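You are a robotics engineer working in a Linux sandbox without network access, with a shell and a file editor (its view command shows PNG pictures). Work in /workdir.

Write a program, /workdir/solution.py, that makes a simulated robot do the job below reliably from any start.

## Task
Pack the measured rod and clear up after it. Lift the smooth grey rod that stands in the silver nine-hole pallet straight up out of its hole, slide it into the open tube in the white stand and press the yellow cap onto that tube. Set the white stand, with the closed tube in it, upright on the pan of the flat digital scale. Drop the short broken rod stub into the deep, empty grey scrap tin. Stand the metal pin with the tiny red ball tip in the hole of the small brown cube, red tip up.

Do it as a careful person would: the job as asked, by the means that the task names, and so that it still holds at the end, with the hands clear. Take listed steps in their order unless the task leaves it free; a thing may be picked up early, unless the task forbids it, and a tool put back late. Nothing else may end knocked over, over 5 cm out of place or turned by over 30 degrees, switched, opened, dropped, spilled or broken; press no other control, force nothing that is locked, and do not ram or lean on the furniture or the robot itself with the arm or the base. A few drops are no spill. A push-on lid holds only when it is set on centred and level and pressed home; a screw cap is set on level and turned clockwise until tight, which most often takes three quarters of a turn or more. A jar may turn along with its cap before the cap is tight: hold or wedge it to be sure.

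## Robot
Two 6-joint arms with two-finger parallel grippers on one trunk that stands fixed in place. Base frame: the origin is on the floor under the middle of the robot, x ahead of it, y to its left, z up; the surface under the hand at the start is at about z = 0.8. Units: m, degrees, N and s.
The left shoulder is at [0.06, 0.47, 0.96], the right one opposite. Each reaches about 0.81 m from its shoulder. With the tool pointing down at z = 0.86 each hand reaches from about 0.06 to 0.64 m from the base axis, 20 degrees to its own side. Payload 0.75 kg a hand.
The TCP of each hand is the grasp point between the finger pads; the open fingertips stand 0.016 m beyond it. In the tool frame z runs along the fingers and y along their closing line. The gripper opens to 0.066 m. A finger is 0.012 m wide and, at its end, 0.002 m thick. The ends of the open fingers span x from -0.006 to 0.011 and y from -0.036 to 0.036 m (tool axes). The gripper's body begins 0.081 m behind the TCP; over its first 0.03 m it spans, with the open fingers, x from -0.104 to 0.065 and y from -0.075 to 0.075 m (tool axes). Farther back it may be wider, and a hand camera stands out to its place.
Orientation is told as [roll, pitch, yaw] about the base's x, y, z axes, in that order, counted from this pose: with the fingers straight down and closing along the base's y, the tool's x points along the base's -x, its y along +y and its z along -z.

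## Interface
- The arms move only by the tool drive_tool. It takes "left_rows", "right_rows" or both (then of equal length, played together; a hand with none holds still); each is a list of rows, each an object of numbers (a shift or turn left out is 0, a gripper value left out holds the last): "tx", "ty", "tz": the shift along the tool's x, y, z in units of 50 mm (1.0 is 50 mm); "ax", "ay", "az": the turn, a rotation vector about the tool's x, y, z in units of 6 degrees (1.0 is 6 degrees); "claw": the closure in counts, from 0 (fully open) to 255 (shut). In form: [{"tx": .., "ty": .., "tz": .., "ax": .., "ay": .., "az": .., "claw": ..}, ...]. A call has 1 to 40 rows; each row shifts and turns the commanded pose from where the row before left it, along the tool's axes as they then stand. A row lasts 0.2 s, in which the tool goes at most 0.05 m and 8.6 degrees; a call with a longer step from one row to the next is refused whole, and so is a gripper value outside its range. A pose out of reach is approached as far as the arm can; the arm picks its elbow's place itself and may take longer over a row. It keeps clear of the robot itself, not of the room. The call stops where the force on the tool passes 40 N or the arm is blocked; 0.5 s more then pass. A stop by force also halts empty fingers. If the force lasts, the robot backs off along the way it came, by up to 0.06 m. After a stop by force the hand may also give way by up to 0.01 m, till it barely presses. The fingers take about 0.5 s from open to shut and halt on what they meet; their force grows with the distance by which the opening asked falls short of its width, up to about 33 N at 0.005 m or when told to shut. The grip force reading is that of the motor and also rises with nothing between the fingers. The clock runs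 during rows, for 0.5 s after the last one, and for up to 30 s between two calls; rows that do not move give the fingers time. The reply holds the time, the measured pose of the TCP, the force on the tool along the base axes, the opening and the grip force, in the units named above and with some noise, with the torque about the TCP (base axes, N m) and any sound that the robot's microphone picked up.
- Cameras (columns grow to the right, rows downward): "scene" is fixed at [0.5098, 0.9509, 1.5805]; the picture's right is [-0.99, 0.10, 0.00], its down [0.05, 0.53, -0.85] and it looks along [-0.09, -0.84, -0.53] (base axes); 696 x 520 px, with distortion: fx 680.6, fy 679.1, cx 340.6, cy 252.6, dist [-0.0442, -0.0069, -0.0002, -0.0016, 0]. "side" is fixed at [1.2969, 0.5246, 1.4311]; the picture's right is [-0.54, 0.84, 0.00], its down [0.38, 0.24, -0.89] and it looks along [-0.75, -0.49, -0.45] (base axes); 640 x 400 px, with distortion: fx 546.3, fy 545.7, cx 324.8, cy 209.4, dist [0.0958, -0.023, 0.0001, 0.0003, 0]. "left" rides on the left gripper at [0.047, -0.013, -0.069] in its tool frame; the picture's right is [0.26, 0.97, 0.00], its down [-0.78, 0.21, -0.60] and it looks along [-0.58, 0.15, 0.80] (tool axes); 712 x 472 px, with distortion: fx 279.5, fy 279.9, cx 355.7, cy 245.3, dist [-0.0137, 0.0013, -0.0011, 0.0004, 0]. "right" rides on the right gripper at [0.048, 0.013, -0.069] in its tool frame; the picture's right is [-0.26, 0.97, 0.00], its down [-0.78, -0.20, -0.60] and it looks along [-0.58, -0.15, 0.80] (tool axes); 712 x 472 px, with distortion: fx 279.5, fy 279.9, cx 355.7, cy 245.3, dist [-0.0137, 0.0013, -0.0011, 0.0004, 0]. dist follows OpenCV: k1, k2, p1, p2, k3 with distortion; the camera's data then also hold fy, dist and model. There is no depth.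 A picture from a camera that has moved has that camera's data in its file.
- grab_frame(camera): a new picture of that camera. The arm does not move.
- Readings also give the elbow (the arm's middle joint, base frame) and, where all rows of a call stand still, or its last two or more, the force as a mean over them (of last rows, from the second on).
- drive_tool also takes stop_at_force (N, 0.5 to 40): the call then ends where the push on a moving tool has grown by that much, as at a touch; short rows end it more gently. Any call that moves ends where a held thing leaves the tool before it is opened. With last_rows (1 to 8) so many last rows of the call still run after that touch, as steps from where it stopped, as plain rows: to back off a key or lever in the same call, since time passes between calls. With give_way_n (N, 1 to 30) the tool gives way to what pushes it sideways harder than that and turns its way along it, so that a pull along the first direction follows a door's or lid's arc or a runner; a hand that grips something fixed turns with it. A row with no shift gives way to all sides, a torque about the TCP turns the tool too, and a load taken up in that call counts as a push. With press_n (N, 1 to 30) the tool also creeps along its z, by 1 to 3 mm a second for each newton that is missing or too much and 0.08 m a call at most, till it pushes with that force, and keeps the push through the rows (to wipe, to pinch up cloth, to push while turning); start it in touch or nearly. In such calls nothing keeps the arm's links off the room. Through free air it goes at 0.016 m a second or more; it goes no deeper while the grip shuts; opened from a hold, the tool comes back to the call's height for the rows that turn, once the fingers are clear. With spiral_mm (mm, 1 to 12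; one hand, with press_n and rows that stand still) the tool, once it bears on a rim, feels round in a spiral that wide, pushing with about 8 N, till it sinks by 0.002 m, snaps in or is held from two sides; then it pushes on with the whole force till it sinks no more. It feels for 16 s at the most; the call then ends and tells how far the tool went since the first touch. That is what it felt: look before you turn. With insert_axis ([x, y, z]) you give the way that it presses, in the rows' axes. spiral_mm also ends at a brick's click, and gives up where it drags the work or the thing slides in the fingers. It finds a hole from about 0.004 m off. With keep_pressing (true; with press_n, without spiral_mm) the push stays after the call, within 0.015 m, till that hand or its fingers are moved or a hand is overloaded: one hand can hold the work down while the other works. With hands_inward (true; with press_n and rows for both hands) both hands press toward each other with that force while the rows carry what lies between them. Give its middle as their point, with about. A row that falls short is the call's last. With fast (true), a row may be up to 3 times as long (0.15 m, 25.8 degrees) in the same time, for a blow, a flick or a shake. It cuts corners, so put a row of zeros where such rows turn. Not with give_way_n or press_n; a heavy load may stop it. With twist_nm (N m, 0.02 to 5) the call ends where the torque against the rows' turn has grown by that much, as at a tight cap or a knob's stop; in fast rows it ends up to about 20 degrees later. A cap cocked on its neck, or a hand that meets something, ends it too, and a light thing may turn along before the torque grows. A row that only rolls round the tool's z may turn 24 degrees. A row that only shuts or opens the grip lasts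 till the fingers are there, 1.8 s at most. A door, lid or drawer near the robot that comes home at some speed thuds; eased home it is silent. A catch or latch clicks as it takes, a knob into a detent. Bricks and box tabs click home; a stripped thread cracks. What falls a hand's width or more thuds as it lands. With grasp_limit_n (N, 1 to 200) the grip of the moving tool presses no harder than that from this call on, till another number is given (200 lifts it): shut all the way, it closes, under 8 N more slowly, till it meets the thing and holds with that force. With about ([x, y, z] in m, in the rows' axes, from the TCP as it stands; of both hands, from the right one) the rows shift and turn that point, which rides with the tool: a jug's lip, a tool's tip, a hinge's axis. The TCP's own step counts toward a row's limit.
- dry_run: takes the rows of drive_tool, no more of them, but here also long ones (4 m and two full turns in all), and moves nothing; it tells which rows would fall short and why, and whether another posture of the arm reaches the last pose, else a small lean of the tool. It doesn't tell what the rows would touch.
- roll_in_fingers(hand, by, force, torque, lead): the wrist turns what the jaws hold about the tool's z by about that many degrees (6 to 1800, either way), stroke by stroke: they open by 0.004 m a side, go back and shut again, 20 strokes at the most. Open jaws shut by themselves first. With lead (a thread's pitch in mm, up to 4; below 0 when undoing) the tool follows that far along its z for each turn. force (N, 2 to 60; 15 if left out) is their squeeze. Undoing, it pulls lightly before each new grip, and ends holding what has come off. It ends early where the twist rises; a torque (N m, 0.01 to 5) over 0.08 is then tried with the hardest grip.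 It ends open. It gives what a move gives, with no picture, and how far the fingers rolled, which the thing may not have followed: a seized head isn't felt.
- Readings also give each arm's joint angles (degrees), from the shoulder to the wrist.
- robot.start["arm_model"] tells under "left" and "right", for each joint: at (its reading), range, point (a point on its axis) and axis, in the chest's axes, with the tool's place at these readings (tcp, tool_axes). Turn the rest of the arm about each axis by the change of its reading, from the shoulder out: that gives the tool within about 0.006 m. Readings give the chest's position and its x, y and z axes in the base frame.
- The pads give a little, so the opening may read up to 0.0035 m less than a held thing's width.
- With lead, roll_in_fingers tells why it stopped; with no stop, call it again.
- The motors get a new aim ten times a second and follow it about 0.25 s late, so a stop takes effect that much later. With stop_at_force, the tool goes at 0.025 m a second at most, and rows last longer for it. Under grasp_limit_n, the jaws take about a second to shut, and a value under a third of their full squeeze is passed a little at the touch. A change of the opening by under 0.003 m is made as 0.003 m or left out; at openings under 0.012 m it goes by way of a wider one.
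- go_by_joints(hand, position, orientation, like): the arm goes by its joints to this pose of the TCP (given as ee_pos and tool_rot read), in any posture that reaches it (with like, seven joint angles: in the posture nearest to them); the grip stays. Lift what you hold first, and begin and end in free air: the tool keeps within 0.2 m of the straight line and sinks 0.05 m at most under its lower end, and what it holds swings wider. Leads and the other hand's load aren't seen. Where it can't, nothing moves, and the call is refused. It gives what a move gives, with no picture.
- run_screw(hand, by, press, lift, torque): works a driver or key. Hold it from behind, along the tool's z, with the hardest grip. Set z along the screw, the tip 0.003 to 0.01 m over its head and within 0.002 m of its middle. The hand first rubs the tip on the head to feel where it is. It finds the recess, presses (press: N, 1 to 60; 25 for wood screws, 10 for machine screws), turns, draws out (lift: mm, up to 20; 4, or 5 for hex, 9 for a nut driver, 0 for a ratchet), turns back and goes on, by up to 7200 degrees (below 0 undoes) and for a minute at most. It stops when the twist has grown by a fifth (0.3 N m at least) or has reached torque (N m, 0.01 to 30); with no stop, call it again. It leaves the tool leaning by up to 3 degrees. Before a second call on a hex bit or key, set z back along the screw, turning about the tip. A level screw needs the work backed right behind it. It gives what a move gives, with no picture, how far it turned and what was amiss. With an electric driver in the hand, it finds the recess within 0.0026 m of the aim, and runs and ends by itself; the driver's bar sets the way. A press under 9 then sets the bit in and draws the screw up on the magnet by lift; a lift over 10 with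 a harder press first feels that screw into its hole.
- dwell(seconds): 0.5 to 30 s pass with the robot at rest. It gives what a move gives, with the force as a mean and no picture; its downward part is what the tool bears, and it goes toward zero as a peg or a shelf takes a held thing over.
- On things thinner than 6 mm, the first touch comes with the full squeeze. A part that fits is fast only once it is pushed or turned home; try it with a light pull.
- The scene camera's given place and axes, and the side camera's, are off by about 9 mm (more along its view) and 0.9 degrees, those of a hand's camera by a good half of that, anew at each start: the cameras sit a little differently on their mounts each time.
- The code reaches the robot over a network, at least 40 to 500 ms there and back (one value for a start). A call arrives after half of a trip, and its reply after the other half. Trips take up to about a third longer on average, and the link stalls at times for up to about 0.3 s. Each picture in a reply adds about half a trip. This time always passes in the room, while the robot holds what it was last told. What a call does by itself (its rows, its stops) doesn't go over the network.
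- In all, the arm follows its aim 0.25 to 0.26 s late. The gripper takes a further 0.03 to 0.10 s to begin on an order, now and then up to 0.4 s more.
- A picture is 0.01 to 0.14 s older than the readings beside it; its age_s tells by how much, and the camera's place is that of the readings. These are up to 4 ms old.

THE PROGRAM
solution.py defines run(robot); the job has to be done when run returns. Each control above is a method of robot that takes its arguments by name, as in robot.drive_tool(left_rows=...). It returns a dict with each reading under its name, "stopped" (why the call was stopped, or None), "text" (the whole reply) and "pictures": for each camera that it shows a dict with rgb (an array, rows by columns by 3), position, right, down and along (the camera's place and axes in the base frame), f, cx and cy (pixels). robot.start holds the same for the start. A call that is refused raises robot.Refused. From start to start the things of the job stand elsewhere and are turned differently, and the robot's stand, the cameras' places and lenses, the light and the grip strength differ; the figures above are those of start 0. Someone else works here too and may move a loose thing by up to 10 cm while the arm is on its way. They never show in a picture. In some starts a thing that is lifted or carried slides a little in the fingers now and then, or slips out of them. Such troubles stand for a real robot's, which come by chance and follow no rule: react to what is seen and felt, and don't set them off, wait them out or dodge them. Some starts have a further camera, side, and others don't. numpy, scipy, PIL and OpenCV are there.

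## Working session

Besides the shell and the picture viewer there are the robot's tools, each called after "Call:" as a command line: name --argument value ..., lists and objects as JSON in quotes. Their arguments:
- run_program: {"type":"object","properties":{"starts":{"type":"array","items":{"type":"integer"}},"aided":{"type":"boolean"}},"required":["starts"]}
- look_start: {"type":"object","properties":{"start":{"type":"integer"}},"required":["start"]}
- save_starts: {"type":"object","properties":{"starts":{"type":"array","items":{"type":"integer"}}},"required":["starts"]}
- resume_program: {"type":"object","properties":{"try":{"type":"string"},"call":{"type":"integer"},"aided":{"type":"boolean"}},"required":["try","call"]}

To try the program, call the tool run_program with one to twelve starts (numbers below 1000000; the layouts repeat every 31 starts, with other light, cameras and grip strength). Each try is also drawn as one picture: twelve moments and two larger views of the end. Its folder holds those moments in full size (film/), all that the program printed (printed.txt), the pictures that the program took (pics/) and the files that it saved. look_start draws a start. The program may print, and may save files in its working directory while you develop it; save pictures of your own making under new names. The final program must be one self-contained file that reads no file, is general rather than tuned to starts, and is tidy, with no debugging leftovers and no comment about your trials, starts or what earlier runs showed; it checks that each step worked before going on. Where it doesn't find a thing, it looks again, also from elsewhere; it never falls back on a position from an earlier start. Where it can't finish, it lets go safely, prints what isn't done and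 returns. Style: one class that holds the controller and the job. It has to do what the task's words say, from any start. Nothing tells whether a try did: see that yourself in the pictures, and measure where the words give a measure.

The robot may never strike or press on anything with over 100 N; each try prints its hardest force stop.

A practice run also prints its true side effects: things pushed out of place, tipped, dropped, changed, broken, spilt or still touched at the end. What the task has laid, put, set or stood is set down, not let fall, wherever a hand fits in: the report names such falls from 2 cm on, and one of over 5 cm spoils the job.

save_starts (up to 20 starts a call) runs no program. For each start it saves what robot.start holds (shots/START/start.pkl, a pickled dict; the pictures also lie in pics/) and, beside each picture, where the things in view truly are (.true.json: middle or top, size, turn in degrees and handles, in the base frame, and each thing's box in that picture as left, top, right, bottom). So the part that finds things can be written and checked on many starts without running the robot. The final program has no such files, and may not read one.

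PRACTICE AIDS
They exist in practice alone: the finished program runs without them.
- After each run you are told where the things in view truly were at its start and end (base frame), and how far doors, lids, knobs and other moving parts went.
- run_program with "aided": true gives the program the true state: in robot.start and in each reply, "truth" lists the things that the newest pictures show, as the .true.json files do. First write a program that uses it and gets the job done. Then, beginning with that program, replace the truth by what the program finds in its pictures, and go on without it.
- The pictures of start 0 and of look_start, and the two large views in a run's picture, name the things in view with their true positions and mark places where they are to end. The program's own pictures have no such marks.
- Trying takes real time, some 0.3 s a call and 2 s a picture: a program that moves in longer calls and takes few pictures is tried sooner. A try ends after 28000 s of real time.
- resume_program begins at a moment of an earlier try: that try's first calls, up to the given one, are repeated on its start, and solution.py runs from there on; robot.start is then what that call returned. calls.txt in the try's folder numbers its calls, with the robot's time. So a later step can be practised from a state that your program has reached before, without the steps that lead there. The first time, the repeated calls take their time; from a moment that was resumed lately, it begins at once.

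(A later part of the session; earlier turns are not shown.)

Call:
run_program --starts '[77,78,79,131]' --aided true

```text
start 77: the program ran to its end; ended at 884 s after 391 calls; force stops 0; side effects: none; picture: runs/034_start77/film.png
truly, at the start (base frame, m): carbide rod blank middle [0.469, -0.277, 0.894], turned 180.0 degrees; yellow cap packing tube top [0.5, -0.151, 0.809], turned 180.0 degrees; packing tube middle [0.5, -0.151, 0.85], turned 180.0 degrees; tube stand middle [0.5, -0.151, 0.82], turned 180.0 degrees; flat digital scale pan top [0.538, -0.001, 0.818], turned -90.0 degrees; broken rod stub middle [0.359, 0.065, 0.815], turned -59.0 degrees; carbide scrap tin middle [0.337, 0.149, 0.838], turned -164.0 degrees; ruby tipped master pin middle [0.405, -0.282, 0.869], turned 180.0 degrees; master pin stand bore top [0.32, -0.201, 0.808], turned 180.0 degrees; aluminium rod pallet middle [0.432, -0.319, 0.833], turned 180.0 degrees; master pin stand middle [0.32, -0.201, 0.82], turned 180.0 degrees; flat digital scale tare button middle [0.434, -0.056, 0.819], slid to -0.0 (shut 0.0, open 0.002); tube cap middle [0.37, -0.131, 0.814], turned 180.0 degrees; flat digital scale middle [0.52, -0.001, 0.809], turned -90.0 degrees; oil felt tin middle [0.33, 0.279, 0.808], turned 180.0 degrees
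truly, at the end (base frame, m): carbide rod blank middle [0.529, -0.009, 0.878], turned -24.0 degrees; yellow cap packing tube top [0.53, -0.01, 0.827], turned -94.0 degrees; packing tube middle [0.53, -0.01, 0.868], turned -94.0 degrees; tube stand middle [0.531, -0.01, 0.838], turned -106.0 degrees; flat digital scale pan top [0.538, -0.001, 0.818], turned -90.0 degrees; broken rod stub middle [0.333, 0.168, 0.81], turned -166.0 degrees; carbide scrap tin middle [0.337, 0.15, 0.838], turned -164.0 degrees; ruby tipped master pin middle [0.321, -0.201, 0.852], turned -14.0 degrees; master pin stand bore top [0.321, -0.202, 0.808], turned 179.0 degrees; rubber stamp middle [0.35, 0.5, 0.839], turned -100.0 degrees; felt oiling block middle [0.34, 0.399, 0.812], turned -165.0 degrees; aluminium rod pallet middle [0.432, -0.319, 0.833], turned 180.0 degrees; oil felt tin middle [0.33, 0.279, 0.808], turned 180.0 degrees; bench brush middle [0.567, 0.447, 0.822], turned -160.0 degrees; ink pad lid middle [0.365, 0.627, 0.803], turned to 180.0 degrees (shut 0.0, open 180.0); master pin stand middle [0.321, -0.202, 0.82], turned 179.0 degrees
truly, parts that move: flat digital scale tare button slides from 0 (shut) to 2 (open) mm: -0 at the start, -0 to -0 on the way, -0 at the end; ink pad lid turns from 0 (shut) to 180 (open) degrees: 180 at the start, 180 to 180 on the way, 180 at the end; machine hatch door slides from 0 (shut) to 370 (open) mm: 0 at the start, 0 to 0 on the way, 0 at the end

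start 78: the program ran to its end; ended at 723 s after 403 calls; force stops 0; side effects: none; picture: runs/034_start78/film.png
truly, at the start (base frame, m): carbide rod blank middle [0.519, -0.342, 0.894], turned 180.0 degrees; yellow cap packing tube top [0.55, -0.216, 0.809], turned 180.0 degrees; packing tube middle [0.55, -0.216, 0.85], turned 180.0 degrees; tube stand middle [0.55, -0.216, 0.82], turned 180.0 degrees; flat digital scale pan top [0.588, -0.066, 0.818], turned -90.0 degrees; broken rod stub middle [0.4, -0.02, 0.815], turned -151.0 degrees; carbide scrap tin middle [0.396, 0.09, 0.838], turned -85.0 degrees; ruby tipped master pin middle [0.455, -0.347, 0.869], turned 180.0 degrees; master pin stand bore top [0.37, -0.266, 0.808], turned 180.0 degrees; rubber stamp middle [0.4, 0.55, 0.839], turned -100.0 degrees; aluminium rod pallet middle [0.482, -0.384, 0.833], turned 180.0 degrees; master pin stand middle [0.37, -0.266, 0.82], turned 180.0 degrees; felt oiling block middle [0.39, 0.334, 0.812], turned -165.0 degrees; bench brush middle [0.617, 0.497, 0.822], turned -160.0 degrees; tube cap middle [0.42, -0.196, 0.814], turned 180.0 degrees; ink pad lid middle [0.415, 0.677, 0.803], turned to 180.0 degrees (shut 0.0, open 180.0)
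truly, at the end (base frame, m): carbide rod blank middle [0.58, -0.077, 0.878], turned -172.0 degrees; yellow cap packing tube top [0.58, -0.076, 0.827], turned -161.0 degrees; packing tube middle [0.58, -0.076, 0.868], turned -161.0 degrees; tube stand middle [0.58, -0.076, 0.838], turned -165.0 degrees; flat digital scale pan top [0.588, -0.066, 0.818], turned -90.0 degrees; broken rod stub middle [0.399, 0.061, 0.819], turned -110.0 degrees; carbide scrap tin middle [0.396, 0.089, 0.838], turned -84.0 degrees; ruby tipped master pin middle [0.369, -0.271, 0.852], turned 0.0 degrees; master pin stand bore top [0.369, -0.27, 0.808], turned -180.0 degrees; aluminium rod pallet middle [0.482, -0.384, 0.833], turned 180.0 degrees; rubber stamp middle [0.4, 0.55, 0.839], turned -100.0 degrees; felt oiling block middle [0.39, 0.334, 0.812], turned -165.0 degrees; master pin stand middle [0.369, -0.27, 0.82], turned -180.0 degrees; oil felt tin middle [0.38, 0.214, 0.808], turned 180.0 degrees; machine hatch door middle [0.39, -0.646, 1.366], slid to 0.0 (shut 0.0, open 0.37); chuck jaw middle [0.35, -0.807, 1.145], slid to -0.0 (shut 0.0, open 0.003)
truly, parts that move: ink pad lid turns from 0 (shut) to 180 (open) degrees: 180 at the start, 180 to 180 on the way, 180 at the end; flat digital scale tare button slides from 0 (shut) to 2 (open) mm: -0 at the start, -0 to -0 on the way, -0 at the end; machine hatch door slides from 0 (shut) to 370 (open) mm: 0 at the start, 0 to 0 on the way, 0 at the end; chuck jaw slides from 0 (shut) to 3 (open) mm: -0 at the start, -0 to -0 on the way, -0 at the end

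start 79: the program ran to its end; ended at 972 s after 496 calls; force stops 0; side effects: none; picture: runs/034_start79/film.png
truly, at the start (base frame, m): carbide rod blank middle [0.469, -0.327, 0.894], turned 180.0 degrees; yellow cap packing tube top [0.5, -0.2, 0.809], turned 180.0 degrees; packing tube middle [0.5, -0.2, 0.85], turned 180.0 degrees; tube stand middle [0.5, -0.2, 0.82], turned 180.0 degrees; flat digital scale pan top [0.538, -0.05, 0.818], turned -90.0 degrees; broken rod stub middle [0.383, -0.069, 0.815], turned 26.0 degrees; carbide scrap tin middle [0.34, 0.081, 0.838], turned -163.0 degrees; ruby tipped master pin middle [0.405, -0.332, 0.869], turned 180.0 degrees; master pin stand bore top [0.32, -0.25, 0.808], turned 180.0 degrees; aluminium rod pallet middle [0.432, -0.369, 0.833], turned 180.0 degrees; master pin stand middle [0.32, -0.25, 0.82], turned 180.0 degrees; flat digital scale tare button middle [0.434, -0.105, 0.819], slid to -0.0 (shut 0.0, open 0.002); oil felt tin middle [0.33, 0.23, 0.808], turned 180.0 degrees; tube cap middle [0.37, -0.18, 0.814], turned 180.0 degrees; flat digital scale middle [0.52, -0.05, 0.809], turned -90.0 degrees; machine hatch door middle [0.34, -0.646, 1.366], slid to 0.0 (shut 0.0, open 0.37)
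truly, at the end (base frame, m): carbide rod blank middle [0.539, -0.051, 0.878], turned 179.0 degrees; yellow cap packing tube top [0.539, -0.051, 0.827], turned -170.0 degrees; packing tube middle [0.539, -0.051, 0.868], turned -170.0 degrees; tube stand middle [0.539, -0.051, 0.838], turned -165.0 degrees; flat digital scale pan top [0.538, -0.05, 0.818], turned -90.0 degrees; broken rod stub middle [0.335, 0.071, 0.81], turned 152.0 degrees; carbide scrap tin middle [0.34, 0.081, 0.838], turned -163.0 degrees; ruby tipped master pin middle [0.323, -0.251, 0.852], turned 1.0 degrees; master pin stand bore top [0.323, -0.252, 0.808], turned -180.0 degrees; aluminium rod pallet middle [0.432, -0.369, 0.833], turned 180.0 degrees; felt oiling block middle [0.34, 0.35, 0.812], turned -165.0 degrees; rubber stamp middle [0.35, 0.55, 0.839], turned -100.0 degrees; master pin stand middle [0.323, -0.252, 0.82], turned -180.0 degrees; oil felt tin middle [0.33, 0.23, 0.808], turned 180.0 degrees; bench brush middle [0.567, 0.497, 0.822], turned -160.0 degrees; machine hatch door middle [0.34, -0.646, 1.366], slid to 0.0 (shut 0.0, open 0.37)
truly, parts that move: flat digital scale tare button slides from 0 (shut) to 2 (open) mm: -0 at the start, -0 to -0 on the way, -0 at the end; machine hatch door slides from 0 (shut) to 370 (open) mm: 0 at the start, 0 to 0 on the way, 0 at the end; measuring spindle turns from 0 (shut) to 360 (open) degrees: 0 at the start, 0 to 0 on the way, 0 at the end

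start 131: the program ran to its end; ended at 1100 s after 511 calls; force stops 1, the hardest at 40 N; side effects: none; picture: runs/034_start131/film.png
truly, at the start (base frame, m): carbide rod blank middle [0.569, -0.217, 0.894], turned 180.0 degrees; yellow cap packing tube top [0.6, -0.091, 0.809], turned 180.0 degrees; packing tube middle [0.6, -0.091, 0.85], turned 180.0 degrees; tube stand middle [0.6, -0.091, 0.82], turned 180.0 degrees; flat digital scale pan top [0.638, 0.059, 0.818], turned -90.0 degrees; broken rod stub middle [0.509, -0.059, 0.815], turned -53.0 degrees; carbide scrap tin middle [0.427, 0.215, 0.838], turned -166.0 degrees; ruby tipped master pin middle [0.505, -0.222, 0.869], turned 180.0 degrees; master pin stand bore top [0.42, -0.141, 0.808], turned 180.0 degrees; master pin stand middle [0.42, -0.141, 0.82], turned 180.0 degrees; aluminium rod pallet middle [0.532, -0.259, 0.833], turned 180.0 degrees; tube cap middle [0.47, -0.071, 0.814], turned 180.0 degrees; flat digital scale tare button middle [0.534, 0.004, 0.819], slid to -0.0 (shut 0.0, open 0.002); oil felt tin middle [0.43, 0.339, 0.808], turned 180.0 degrees; flat digital scale middle [0.62, 0.059, 0.809], turned -90.0 degrees
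truly, at the end (base frame, m): carbide rod blank middle [0.62, 0.068, 0.878], turned 9.0 degrees; yellow cap packing tube top [0.62, 0.067, 0.827], turned -22.0 degrees; packing tube middle [0.62, 0.067, 0.868], turned -22.0 degrees; tube stand middle [0.62, 0.067, 0.838], turned -30.0 degrees; flat digital scale pan top [0.638, 0.059, 0.818], turned -90.0 degrees; broken rod stub middle [0.439, 0.215, 0.81], turned -89.0 degrees; carbide scrap tin middle [0.427, 0.215, 0.838], turned -166.0 degrees; ruby tipped master pin middle [0.421, -0.144, 0.852], turned 32.0 degrees; master pin stand bore top [0.421, -0.144, 0.808], turned 179.0 degrees; felt oiling block middle [0.44, 0.459, 0.812], turned -165.0 degrees; oil felt tin middle [0.43, 0.339, 0.808], turned 180.0 degrees; rubber stamp middle [0.45, 0.55, 0.839], turned -100.0 degrees; aluminium rod pallet middle [0.532, -0.259, 0.833], turned 180.0 degrees; machine hatch door middle [0.44, -0.646, 1.366], slid to 0.0 (shut 0.0, open 0.37); ink pad lid middle [0.465, 0.677, 0.803], turned to 180.0 degrees (shut 0.0, open 180.0); master pin stand middle [0.421, -0.144, 0.82], turned 179.0 degrees
truly, parts that move: flat digital scale tare button slides from 0 (shut) to 2 (open) mm: -0 at the start, -0 to -0 on the way, -0 at the end; ink pad lid turns from 0 (shut) to 180 (open) degrees: 180 at the start, 180 to 180 on the way, 180 at the end; machine hatch door slides from 0 (shut) to 370 (open) mm: 0 at the start, 0 to 0 on the way, 0 at the end; measuring spindle turns from 0 (shut) to 360 (open) degrees: 0 at the start, 0 to 0 on the way, 0 at the end; spare key turns from 0 (shut) to 360 (open) degrees: 0 at the start, 0 to 0 on the way, 0 at the end; log-in key turns from 0 (shut) to 90 (open) degrees: 90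 at the start, 90 to 90 on the way, 90 at the end
```

```bash
cd /workdir/dev; ./sm 034
```

```text
131: 39 DROP displaced pallet [76.7 -3.7 0.0]|54 S pallet|70 rod has been moved.|82 DROP slide rod 16|101 rod slid down in the fingers.|120 DROP displaced stand [31.0 -66.5 0.0]|132 S tube|144 tube has been moved.|rod 206+|219 DROP displaced cap [-59.0 32.8 0.0]|227 cap has been moved.|cap 259-|cap 287+|309 DROP slide stand 10|326 stand slid down in the fingers.|347 stand did not come up.|391 STOP-l-force|400 DROP displaced stub [-43.0 9.8 0.0]|405 stub has been moved.|461 DROP displaced cube [-35.4 9.7 0.0]|465 cube has been moved.|pin 497+ 
77: 41 DROP displaced pallet [71.7 -17.6 0.0]|56 S rod 68 rod has been moved.|81 DROP slide rod 11|98 rod slid down in the fingers.|116 DROP displaced stand [0.3 -45.5 0.0]|rod 146+|160 DROP displaced cap [-29.1 50.4 0.0]|166 cap has been moved.|cap 212+|235 DROP slide stand 12|250 stand slid down in the fingers.|289 DROP displaced stub [-37.2 15.4 0.0]|346 DROP displaced cube [-25.5 -51.4 0.0]|352 cube has been moved.|pin 380+ 
78: 39 DROP displaced pallet [89.8 -3.3 0.0]|54 S pallet|72 S rod 84 rod has been moved.|97 DROP slide rod 15|114 rod slid down in the fingers.|132 DROP displaced stand [24.7 -41.9 0.0]|rod 164+|177 DROP displaced cap [-33.0 -19.3 0.0]|181 cap has been moved.|cap 225+|248 DROP slide stand 16|265 stand slid down in the fingers.|302 DROP displaced stub [-1.2 -36.4 0.0]|354 DROP displaced cube [-0.3 -52.4 0.0]|360 cube has been moved.|pin 391+ 
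79: 40 DROP displaced pallet [72.2 28.6 0.0]|55 S pallet|70 rod has been moved.|83 DROP slide rod 16|100 rod slid down in the fingers.|118 DROP displaced stand [58.1 -40.0 0.0]|130 S tube|143 tube has been moved.|rod 209+|222 DROP displaced cap [-55.1 26.4 0.0]|230 S cap 248 cap has been moved.|cap 291+|314 DROP slide stand 13|330 stand slid down in the fingers.|366 DROP displaced stub [-47.8 -42.3 0.0]|374 S stub|388 stub has been moved.|437 DROP displaced cube [-2.9 65.9 0.0]|445 S cube|457 cube has been moved.|pin 485+ 
```

```bash
cd /workdir; wc -l src/*.py; cat src/60_job.py
```

```text
  190 src/10_base.py
  162 src/20_shapes.py
  232 src/30_vision.py
  398 src/40_model.py
  344 src/50_move.py
  426 src/60_job.py
    4 src/90_run.py
 1756 total

    # ------------------------------------------------------------ handling

    def round_grips(self, name):
        """The grips on a round thing as it rests, each with the pose of the hand in the thing's axes."""
        pose, thing, heights = self.pose(name), SHAPES[name], HOLDS[name].heights
        floor = carry(pose, thing.solids[0].points)[:, 2].min()
        if abs(pose[2, 2]) > 0.95:
            heights = [heights[0] if pose[2, 2] > 0 else thing.top - heights[0]]
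            angles = grid(range(0, 360, 15), 0, range(5, 55, 5)) * DEG
        else:
            lengthwise = np.arctan2(pose[1, 2], pose[0, 2]) / DEG + [0, 180]
            angles = grid(lengthwise, range(-24, 25, 12), range(-55, 60, 5)) * DEG
        grips = []
        for height, (heading, roll, lean), gap in itertools.product(heights, angles, (OPENINGS[name], thing.width + 9)):
            hand = shift(*carry(pose, height * UP)) @ turn(z=heading) @ turn(x=roll) @ pointing(0, lean) @ shift(*-PAD)
            # Close to the floor, a thing is taken with the very tips of the fingers.
            sunk = floor + 1 + abs(roll) * gap / 2 - carry(hand, TOES)[:, 2].min()
            grips.append(Record(pose=invert(pose) @ hand @ shift(z=min(0, sunk / hand[2, 2])), height=height, gap=gap,
                                cost=lean ** 2 + 80 * roll ** 2 + 2 * (gap < OPENINGS[name])))
        return grips

    def grips(self, name):
        """The grips on a thing. The stand is taken by its long sides, a little behind the tube."""
        if name != "stand":
            return self.round_grips(name)
        return [Record(pose=turn(z=end) @ shift(-back, 0, height) @ pointing(0, lean * DEG) @ shift(*-PAD),
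                       gap=OPENINGS[name], cost=((lean - 35) / 20) ** 2 + ((back - 12) / 10) ** 2 + (height - 26) / 4)
                for end, lean, back, height in grid((0, np.pi), range(35, 60, 5), (15, 22, 30), (26, 36))]

    def apt_grips(self, name):
        """Those of the grips with which a thing can be brought into its seat."""
        if name not in SEATS:
            return self.grips(name)
        hold, grips = HOLDS[name], self.grips(name)
        for grip in grips:
            lean = np.arctan2(-grip.pose[2, 0], -grip.pose[2, 2]) / DEG
            grip.cost += ((lean - hold.lean) / 15) ** 2 + ((grip.height - hold.heights[0]) / 10) ** 2
        return [grip for grip in grips if grip.cost < 13 and grip.height > hold.heights[0] - 13]

    def round_goals(self, name, height):
        """For a grip: costs and the hand's poses, upright and tipped, with a thing's foot at a height in its seat."""
        def goals(grip):
            seat = shift(*self.top(TARGETS[name])[:2], height)
            poses = [seat @ turn(z=yaw * DEG) @ grip for yaw in range(0, 360, 15)]
            return [(0, pose, pose @ shift(z=-15) @ turn(y=ROUTES[name][0][2] * DEG)) for pose in poses]

        return goals

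    def resting_goals(self, name):
        """The same for setting a thing down on the bare bench, between the other things and toward its target."""
        obstacles = KDTree(self.skin(self.others(name))[:, :2])
        corners = [self.pose(other)[:2, 3] for other in self.others(name) if self.nodes[other].parent is None]
        places = [place for ends in itertools.combinations(corners, 2) for place in np.linspace(*ends, 13)]
        places = np.reshape([place for place in places if self.support(place) == 0], (-1, 2))
        rests = []
        for rest, yaw in itertools.product([UPRIGHT] if name == "stand" else [UPRIGHT, LYING], range(0, 360, 30)):
            pose = turn(z=yaw * DEG) @ resting(name, rest, 6)
            rooms = obstacles.query(places[:, None] + carry(pose, SHAPES[name].skin[::3])[:, :2])[0].min(1)
            costs = 200 / (rooms + 1) + length(places - self.top(TARGETS[name])[:2]) / 70
            # A thing that has to lie is handiest with its top toward the robot.
            costs += lies(pose) * (5 + 3 * pose[0, 2])
            rests += [(costs[best], shift(*places[best]) @ pose)
                      for best in np.argsort(costs)[:40:13] if rooms[best] > 10]
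        return lambda grip: [(cost, pose @ turn(z=-np.arctan2(grip[1, 2], grip[0, 2])) @ grip) for cost, pose in rests]

    def best_goal(self, hand, name, goals):
        """The cost and the pose of the best among goals for a hand that carries a thing."""
        obstacles = self.skin(self.others(name))
        ranked = [(cost + max(clumsiness(self.joints_for(hand, pose)) for pose in poses), poses)
                  for cost, *poses in goals]
        best = np.inf, None
        for cost, poses in sorted(ranked, key=first):
            if cost >= best[0]:
                break
            cost += max(self.crowding(pose, OPENINGS[name], obstacles) for pose in poses)
            best = min(best, (cost, poses[0]), key=first)
        return best

    def plan(self, name, grips, goals):
        """Choose the hand and the grip that best take a thing to one of its goals. Where none can, the hand is None."""
        start, obstacles = self.pose(name), self.skin(self.others(name))
        picks = [(grip.cost + clumsiness(self.joints_for(hand, start @ grip.pose)), hand, grip)
                 for hand in HANDS for grip in grips]
        best, weighed = Record(cost=np.inf, hand=None), 0
        for cost, hand, grip in sorted(picks, key=first):
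            if cost >= best.cost or weighed > 100:
                break
            cost += self.crowding(shift(z=3 * lies(start)) @ start @ grip.pose, grip.gap, obstacles)
            if cost < best.cost:
                cost += self.best_goal(hand, name, goals(grip.pose))[0]
                weighed += cost < TIGHT
            if cost < best.cost:
                best = Record(cost=cost, hand=hand, grip=grip)
        return best

    def apt_plan(self, name, goals):
        """The plan that takes a thing to its target; of a rod that lies, either end may become the top."""
        plan = self.plan(name, self.apt_grips(name), goals)
        if name == "rod" and lies(self.pose(name)):
            before = self.snapshot()
            self.reverse(name)
            other = self.plan(name, self.apt_grips(name), goals)
            if other.cost < plan.cost:
                return other
            self.restore(before)
        return plan

    def pick(self, name, plan, rise):
        """Take a thing and lift it straight up. Gives the hand that holds it."""
        require(plan.hand, f"no hand can take the {name}")
        hand, grip = plan.hand, plan.grip

        def above(height):
            return shift(z=height) @ self.pose(name) @ grip.pose

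        clear = max(30, self.skin([name])[:, 2].max() + 30 - above(0)[2, 3])
        self.approach(hand, name, lambda: above(clear), grip.gap)
        self.steer(hand, above(clear - 10), within=2)
        self.slide(hand, above(9), -UP, 8, within=3)
        self.watch(hand, name)
        if lies(self.pose(name)):
            self.slide(hand, above(3), -UP, 3, give=6, within=1)
            reached = self.slide(hand, above(-4), -UP, 1.5, give=3) < 7
            # Fingers that close on a slant have to keep bearing down, to stay on the floor.
            if abs(self.pose(hand)[2, 1]) < 0.1:
                self.relax(hand)
        else:
            reached = self.slide(hand, above(0), -UP, 3, give=10, within=1) < 3
        require(reached, f"the fingers did not get down to the {name}")
        self.drive(hand, [], 0)
        if not -4 < self.gap(hand) - SHAPES[name].width < 2:
            self.drive(hand, [], grip.gap)
            raise RuntimeError(f"the fingers missed the {name}")
        self.centre_in_hand(hand, name)
        self.look(hand)
        self.lift(hand, name, rise)
        return hand

    def lift(self, hand, name, rise):
        """Raise a thing that has just been gripped. If it slides down in the fingers, put it back for a new grip."""
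        level = self.pose(name)[2, 3]
        require(self.rise(hand, rise), f"the {name} did not come up")
        self.look(hand, name)
        gain = self.pose(name)[2, 3] - level
        if gain < rise - 7:
            self.slide(hand, shift(z=-gain) @ self.pose(hand), -UP, 3, give=8, within=1)
            self.release(hand, name, 40)
            raise RuntimeError(f"the {name} slid down in the fingers")

    def take(self, name, goals, rise):
        """Pick up a thing, unless it is held already. One that lies too awkwardly is set down anew instead."""
        if self.nodes[name].parent not in HANDS:
            self.put_down()
            plan = self.apt_plan(name, goals)
            if plan.cost > TIGHT:
                self.relocate(name)
                plan = self.apt_plan(name, goals)
                detour = self.plan(name, self.grips(name), self.resting_goals(name))
                if detour.cost + TIGHT / 2 < plan.cost:
                    self.pick(name, detour, rise)
                    self.put_down()
                    raise RuntimeError(f"the {name} had to be set down anew for a better grip")
            self.pick(name, plan, rise)
        return self.nodes[name].parent

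    def centre_in_hand(self, hand, name):
        """The shut fingers have drawn a thing's axis into the plane between them."""
        self.attach(name, hand)
        self.loosen(name, np.array([0.5, 3, 0.5, 3 * DEG, 0.7 * DEG, 3 * DEG]), self.pose(hand))
        view = self.nodes[name].pose
        points = np.array([[0, 0, 0], UP * SHAPES[name].top] + [[50, 0, 0]] * (SHAPES[name].period > 0))
        slopes = np.c_[np.tile(view[1, :3], (len(points), 1)), np.cross(points, view[1, :3])] / 0.3
        offsets = carry(view, points)[:, 1] / -0.3
        self.correct(hand, name, Record(view=view, weight=slopes.T @ slopes, pull=slopes.T @ offsets))

    def foot(self, name):
        """Where a held thing's foot is in the hand."""
        return self.nodes[name].pose[:3, 3]

    def aiming(self, hand, name, goals):
        """Choose how a hand holds a thing over its target.

        Gives a function for the hand's pose by the height of the thing's foot, its offset and a turn about it.
        """
        target = TARGETS[name]
        goal = self.best_goal(hand, name, goals(self.pose(hand, name)))[1]
        require(goal is not None, f"the {target} is out of reach")
        seat = shift(*-self.top(target)) @ goal @ self.pose(name, hand)

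        def aim(height, offset=np.zeros(3), tip=np.zeros(3)):
            foot = (self.top(target) + seat[:3, 3]) * [1, 1, 0] + height * UP + offset
            return shift(*foot) @ turn(*tip) @ frame(seat[:3, :3]) @ self.pose(hand, name)

        return aim

    def enter(self, hand, name, aim):
        """Lead the held thing past the rim of its seat and right it; gives whether it went in."""
        route, target = ROUTES[name], TARGETS[name]
        rim = SHAPES[target].top
        way = unit(aim(rim)[:3, :3] @ (self.foot(name) - self.nodes[hand + " camera"].pose[:3, 3]) * [1, 1, 0])

        def at(past, over, tip):
            return aim(rim + over, past * way, np.cross(UP, way) * tip * DEG)

        def height():
            return self.pose(name)[2, 3] - rim

        self.steer(hand, at(*route[0]), self.foot(name), 1.5)
        if name == "rod":
            # The long rod turns in the fingers at the least touch. Here its foot stands out against the white tube.
            self.unsettle(name, 0.4)
            self.watch(hand, target)
        self.slide(hand, at(*route[1]), direction(at(*route[0]), at(*route[1])), 3, self.foot(name), 10, 1.5)
        self.watch(hand, target)
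        for before, after in zip(route[1:], route[2:]):
            if height() > before[1] + 5.5:
                break
            if after[2] == before[2]:
                self.slide(hand, at(*after), direction(at(*before), at(*after)), 1.5, self.foot(name), 5, 0.7)
            else:
                self.glide(hand, at(*after), stride=1)
            if name == "cap" and self.snapped:
                return True
        self.watch(hand, target)
        if target in SEATS:
            self.seat(target)
        if height() < 0.6 * route[-1][1]:
            return True
        self.rise(hand, route[0][1] - height())
        self.watch(hand, target)
        return False

    def insert(self, name, goals, rise):
        """Take a thing to its seat and into its mouth. Gives the hand, and its pose by the height of the foot."""
        target = TARGETS[name]
        hand = self.take(name, goals, rise)
        aim = self.aiming(hand, name, goals)
        self.approach(hand, target, lambda: aim(SHAPES[target].top + ROUTES[name][0][1] + 14))
        entered = any(self.enter(hand, name, aim) for _ in range(3))
        require(entered, f"the {name} did not get past the rim of the {target}")
        return hand, aim

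    def release(self, hand, name, retreat):
        """Let go of a thing, and draw the hand away."""
        self.relax(hand)
        self.attach(name, None)
        self.loosen(name, spread(1.5, 3, 2, 1))
        self.drive(hand, [], OPENINGS[name])
        self.glide(hand, shift(z=retreat) @ self.pose(hand) @ shift(z=-retreat / 2))

    def check(self, hand, name):
        """Look at a thing that a hand has just let go of."""
        if not self.shows(self.look(hand, name), name):
            self.relocate(name)

    def put_down(self):
        """Set whatever a hand holds down on the bench."""
        for hand in HANDS:
            for name in self.riders(hand)[:1]:
                goal = self.best_goal(hand, name, self.resting_goals(name)(self.pose(hand, name)))[1]
                require(goal is not None, f"there is no room to put the {name} down")
                self.go(hand, shift(z=25) @ goal)
                self.steer(hand, shift(z=12) @ goal, within=3)
                self.slide(hand, goal, -UP, 5, within=2)
                self.slide(hand, shift(z=-20) @ goal, -UP, 2, give=5)
                rest = shift(z=-6) @ goal @ self.pose(name, hand)
                self.release(hand, name, 50)
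                self.put(name, None, rest, spread(0.3, 0.3, 0.3, 0.3))
                self.unsettle(name, 0.5)
                self.check(hand, name)

    # ------------------------------------------------------------ the steps

    def pack_rod(self):
        self.need("rod", "stand", "tube")
        hand, aim = self.insert("rod", self.round_goals("rod", 28), 26)
        toe = carry(self.pose(hand), TOES)[:, 2].min()
        low = max(TUBE_FLOOR, self.pose("rod")[2, 3] - toe + TUBE_TOP + 3)
        self.slide(hand, aim(low), -UP, 10, self.foot("rod"), give=14, within=2)
        require(self.pose("rod")[2, 3] < STAND_TOP + 15, "the rod stuck in the tube")
        self.release(hand, "rod", 30)
        self.seat("rod")
        self.check(hand, "rod")

    def orient_cap(self):
        """Look at an end of the cap: the open one is darker inside than on its rim."""
        if picture := self.confirm("cap", self.pose("cap")[:3, 2]):
            view = self.pose("cap", picture.camera)
            top_shows = view[:3, 2] @ carry(view, UP * CAP_HEIGHT / 2) < 0
            rings = np.array([circle(radius, z=CAP_HEIGHT * top_shows) for radius in (10.7, 7.5)])
            rim, inside = sample(picture, linear_light, project(picture, carry(view, rings)))[..., 0]
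            if (np.mean(inside < 0.8 * rim) > 0.5) == top_shows:
                self.reverse("cap")

    def cap_tube(self):
        self.need("cap", "rod")
        if self.nodes["cap"].parent is None:
            self.orient_cap()
        goals = self.round_goals("cap", TUBE_TOP)
        if self.nodes["cap"].parent == "tube" and self.pose("cap")[2, 3] < TUBE_TOP - 2.5:
            hand = self.take("cap", goals, 0)
        else:
            hand = self.insert("cap", goals, 5)[0]
        push = self.top("tube") - 19 * UP - self.pose("cap")[:3, 3]
        self.slide(hand, shift(*push) @ self.pose(hand), -UP, 3, self.foot("cap"), give=45)
        self.presses += 1
        self.release(hand, "cap", 30)
        self.seat("cap")
        self.check(hand, "cap")

    def scale_in_view(self):
        """Whether the scene camera sees the scale about where the model has it."""
        fit = self.track(self.photograph("scene"), "scale")
        return bool(fit) and fit.match >= MATCH

    def weigh_stand(self):
        def goals(grip):
            pan = self.pose("scale") @ PAN
            return [((x * x + y * y) / 20 ** 2 + 2 * np.sin(2 * yaw) ** 2, pan @ shift(x, y) @ turn(z=yaw) @ grip)
                    for x, y, yaw in grid((-20, -10, 0), (-20, -10, 0, 10, 20), np.arange(0, 360, 15) * DEG)]

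        self.put_down()
        self.need("cap", "scale")
        self.relocate("scale")
        self.park("left")
        watched = self.scale_in_view()
        hand = self.take("stand", goals, SCALE_TOP)
        aim = self.aiming(hand, "stand", goals)
        self.go(hand, aim(SCALE_TOP + 18))
        # The stand hides most of the scale from the hand's own camera.
        unmoved = "scale" in self.look(hand, "stand").seen or not watched or self.scale_in_view()
        require(unmoved, "the scale has been moved")
        self.steer(hand, aim(SCALE_TOP + 16), self.foot("stand"), 3)
        self.slide(hand, aim(SCALE_TOP + 4), -UP, 5, self.foot("stand"), within=2)
        self.slide(hand, aim(SCALE_TOP - 10), -UP, 3, self.foot("stand"), give=8)
        require(abs(self.pose("stand")[2, 3] - SCALE_TOP) < 8, "the stand did not come to rest on the pan")
        self.release(hand, "stand", 65)
        self.seat("tube")
        self.check(hand, "stand")

    def scrap_stub(self):
        def goals(_):
            tin = self.pose("tin")
            return [((height - 55) / 5, tin @ shift(z=height) @ pointing(heading * DEG, lean * DEG) @ shift(-2))
                    for height in (55, 65, 75) for heading in range(0, 360, 30) for lean in (0, 15, 30)]

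        self.need("stub", "tin")
        hand = self.take("stub", goals, 5)
        aim = self.aiming(hand, "stub", goals)
        low = (self.best_goal(hand, "stub", goals(None))[1] @ self.pose("stub", hand))[2, 3]
        self.approach(hand, "tin", lambda: aim(TIN_TOP + 30))
        self.steer(hand, aim(TIN_TOP + 10), self.foot("stub"), 3)
        require(self.slide(hand, aim(low), -UP, 12, within=3) < 12, "the stub did not get down into the tin")
        self.put("stub", None, self.pose("tin") @ resting("stub", LYING, TIN_FLOOR), np.zeros(6))
        self.nodes["stub"].known = False
        self.drive(hand, [], 22)
        self.glide(hand, shift(z=50) @ self.pose(hand))
        pictures = []
        for distance in (170, 200, 230, 180, 210):
            pictures += self.look_at(self.top("tin"), distance, pictures[-1:], ["tin", "stub"])
            if len(pictures) > 1 and self.find(pictures, "stub", [(LYING, TIN_FLOOR), (UPRIGHT, TIN_FLOOR)]):
                return
        self.search("stub")

    def stand_pin(self):
        self.need("pin", "cube")
        hand = self.insert("pin", self.round_goals("pin", CUBE_FLOOR + 5), 8)[0]
        down = shift(z=CUBE_FLOOR + 1 - self.pose("pin")[2, 3])
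        self.slide(hand, down @ self.pose(hand), -UP, 5, self.foot("pin"), give=10, within=1.5)
        require(self.pose("pin")[2, 3] < CUBE_TOP - 15, "the pin stuck in the cube")
        self.release(hand, "pin", 45)
        self.seat("pin")
        self.check(hand, "pin")

    def done(self, name):
        """Whether a thing has been seen in its final place."""
        if name not in self.known():
            return False
        node = self.nodes[name]
        if name == "stub":
            return self.support(self.top(name)) == TIN_FLOOR
        if name == "stand":
            place = invert(PAN) @ self.pose(name, "scale")
            return length(place[:2, 3]) < 36 and abs(place[2, 3]) < 4 and tilt(place) < 4 * DEG
        fast = name != "cap" or self.snapped or self.presses >= 3
        return fast and node.parent == SEATS[name][0] and node.pose[2, 3] < SEATS[name][1] + 2

    def attempt(self, step, name=None):
        """Carry out a step until it has got a thing to its place, or else until it has run through once.

        After every three setbacks, what is in hand is set down and taken anew.
        """
        for count in range(ATTEMPTS):
            if self.done(name):
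                break
            try:
                if count % 3 == 0:
                    self.put_down()
                step()
                if name is None:
                    break
            except (RuntimeError, self.robot.Refused) as setback:
                print(f"Setback: {setback}.")
        return self.done(name)

    def withdraw(self):
        self.put_down()
        for hand in HANDS:
            self.park(hand)

    def work(self):
        """Do the steps, look over the packed tube, and make good in a second round what is still amiss."""
        self.attempt(self.survey)
        for last_round in (False, True):
            for name, step in (("rod", self.pack_rod), ("cap", self.cap_tube), ("stand", self.weigh_stand)):
                if not self.attempt(step, name):
                    break
            self.attempt(self.scrap_stub, "stub")
            self.attempt(self.stand_pin, "pin")
            if self.done("stand") and not last_round:
                self.attempt(lambda: self.relocate("cap"))
        self.attempt(self.withdraw)
        for name, target in TARGETS.items():
            if not self.done(name):
                print(f"Not done: the {name} has not been seen in its place at the {target}.")
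```

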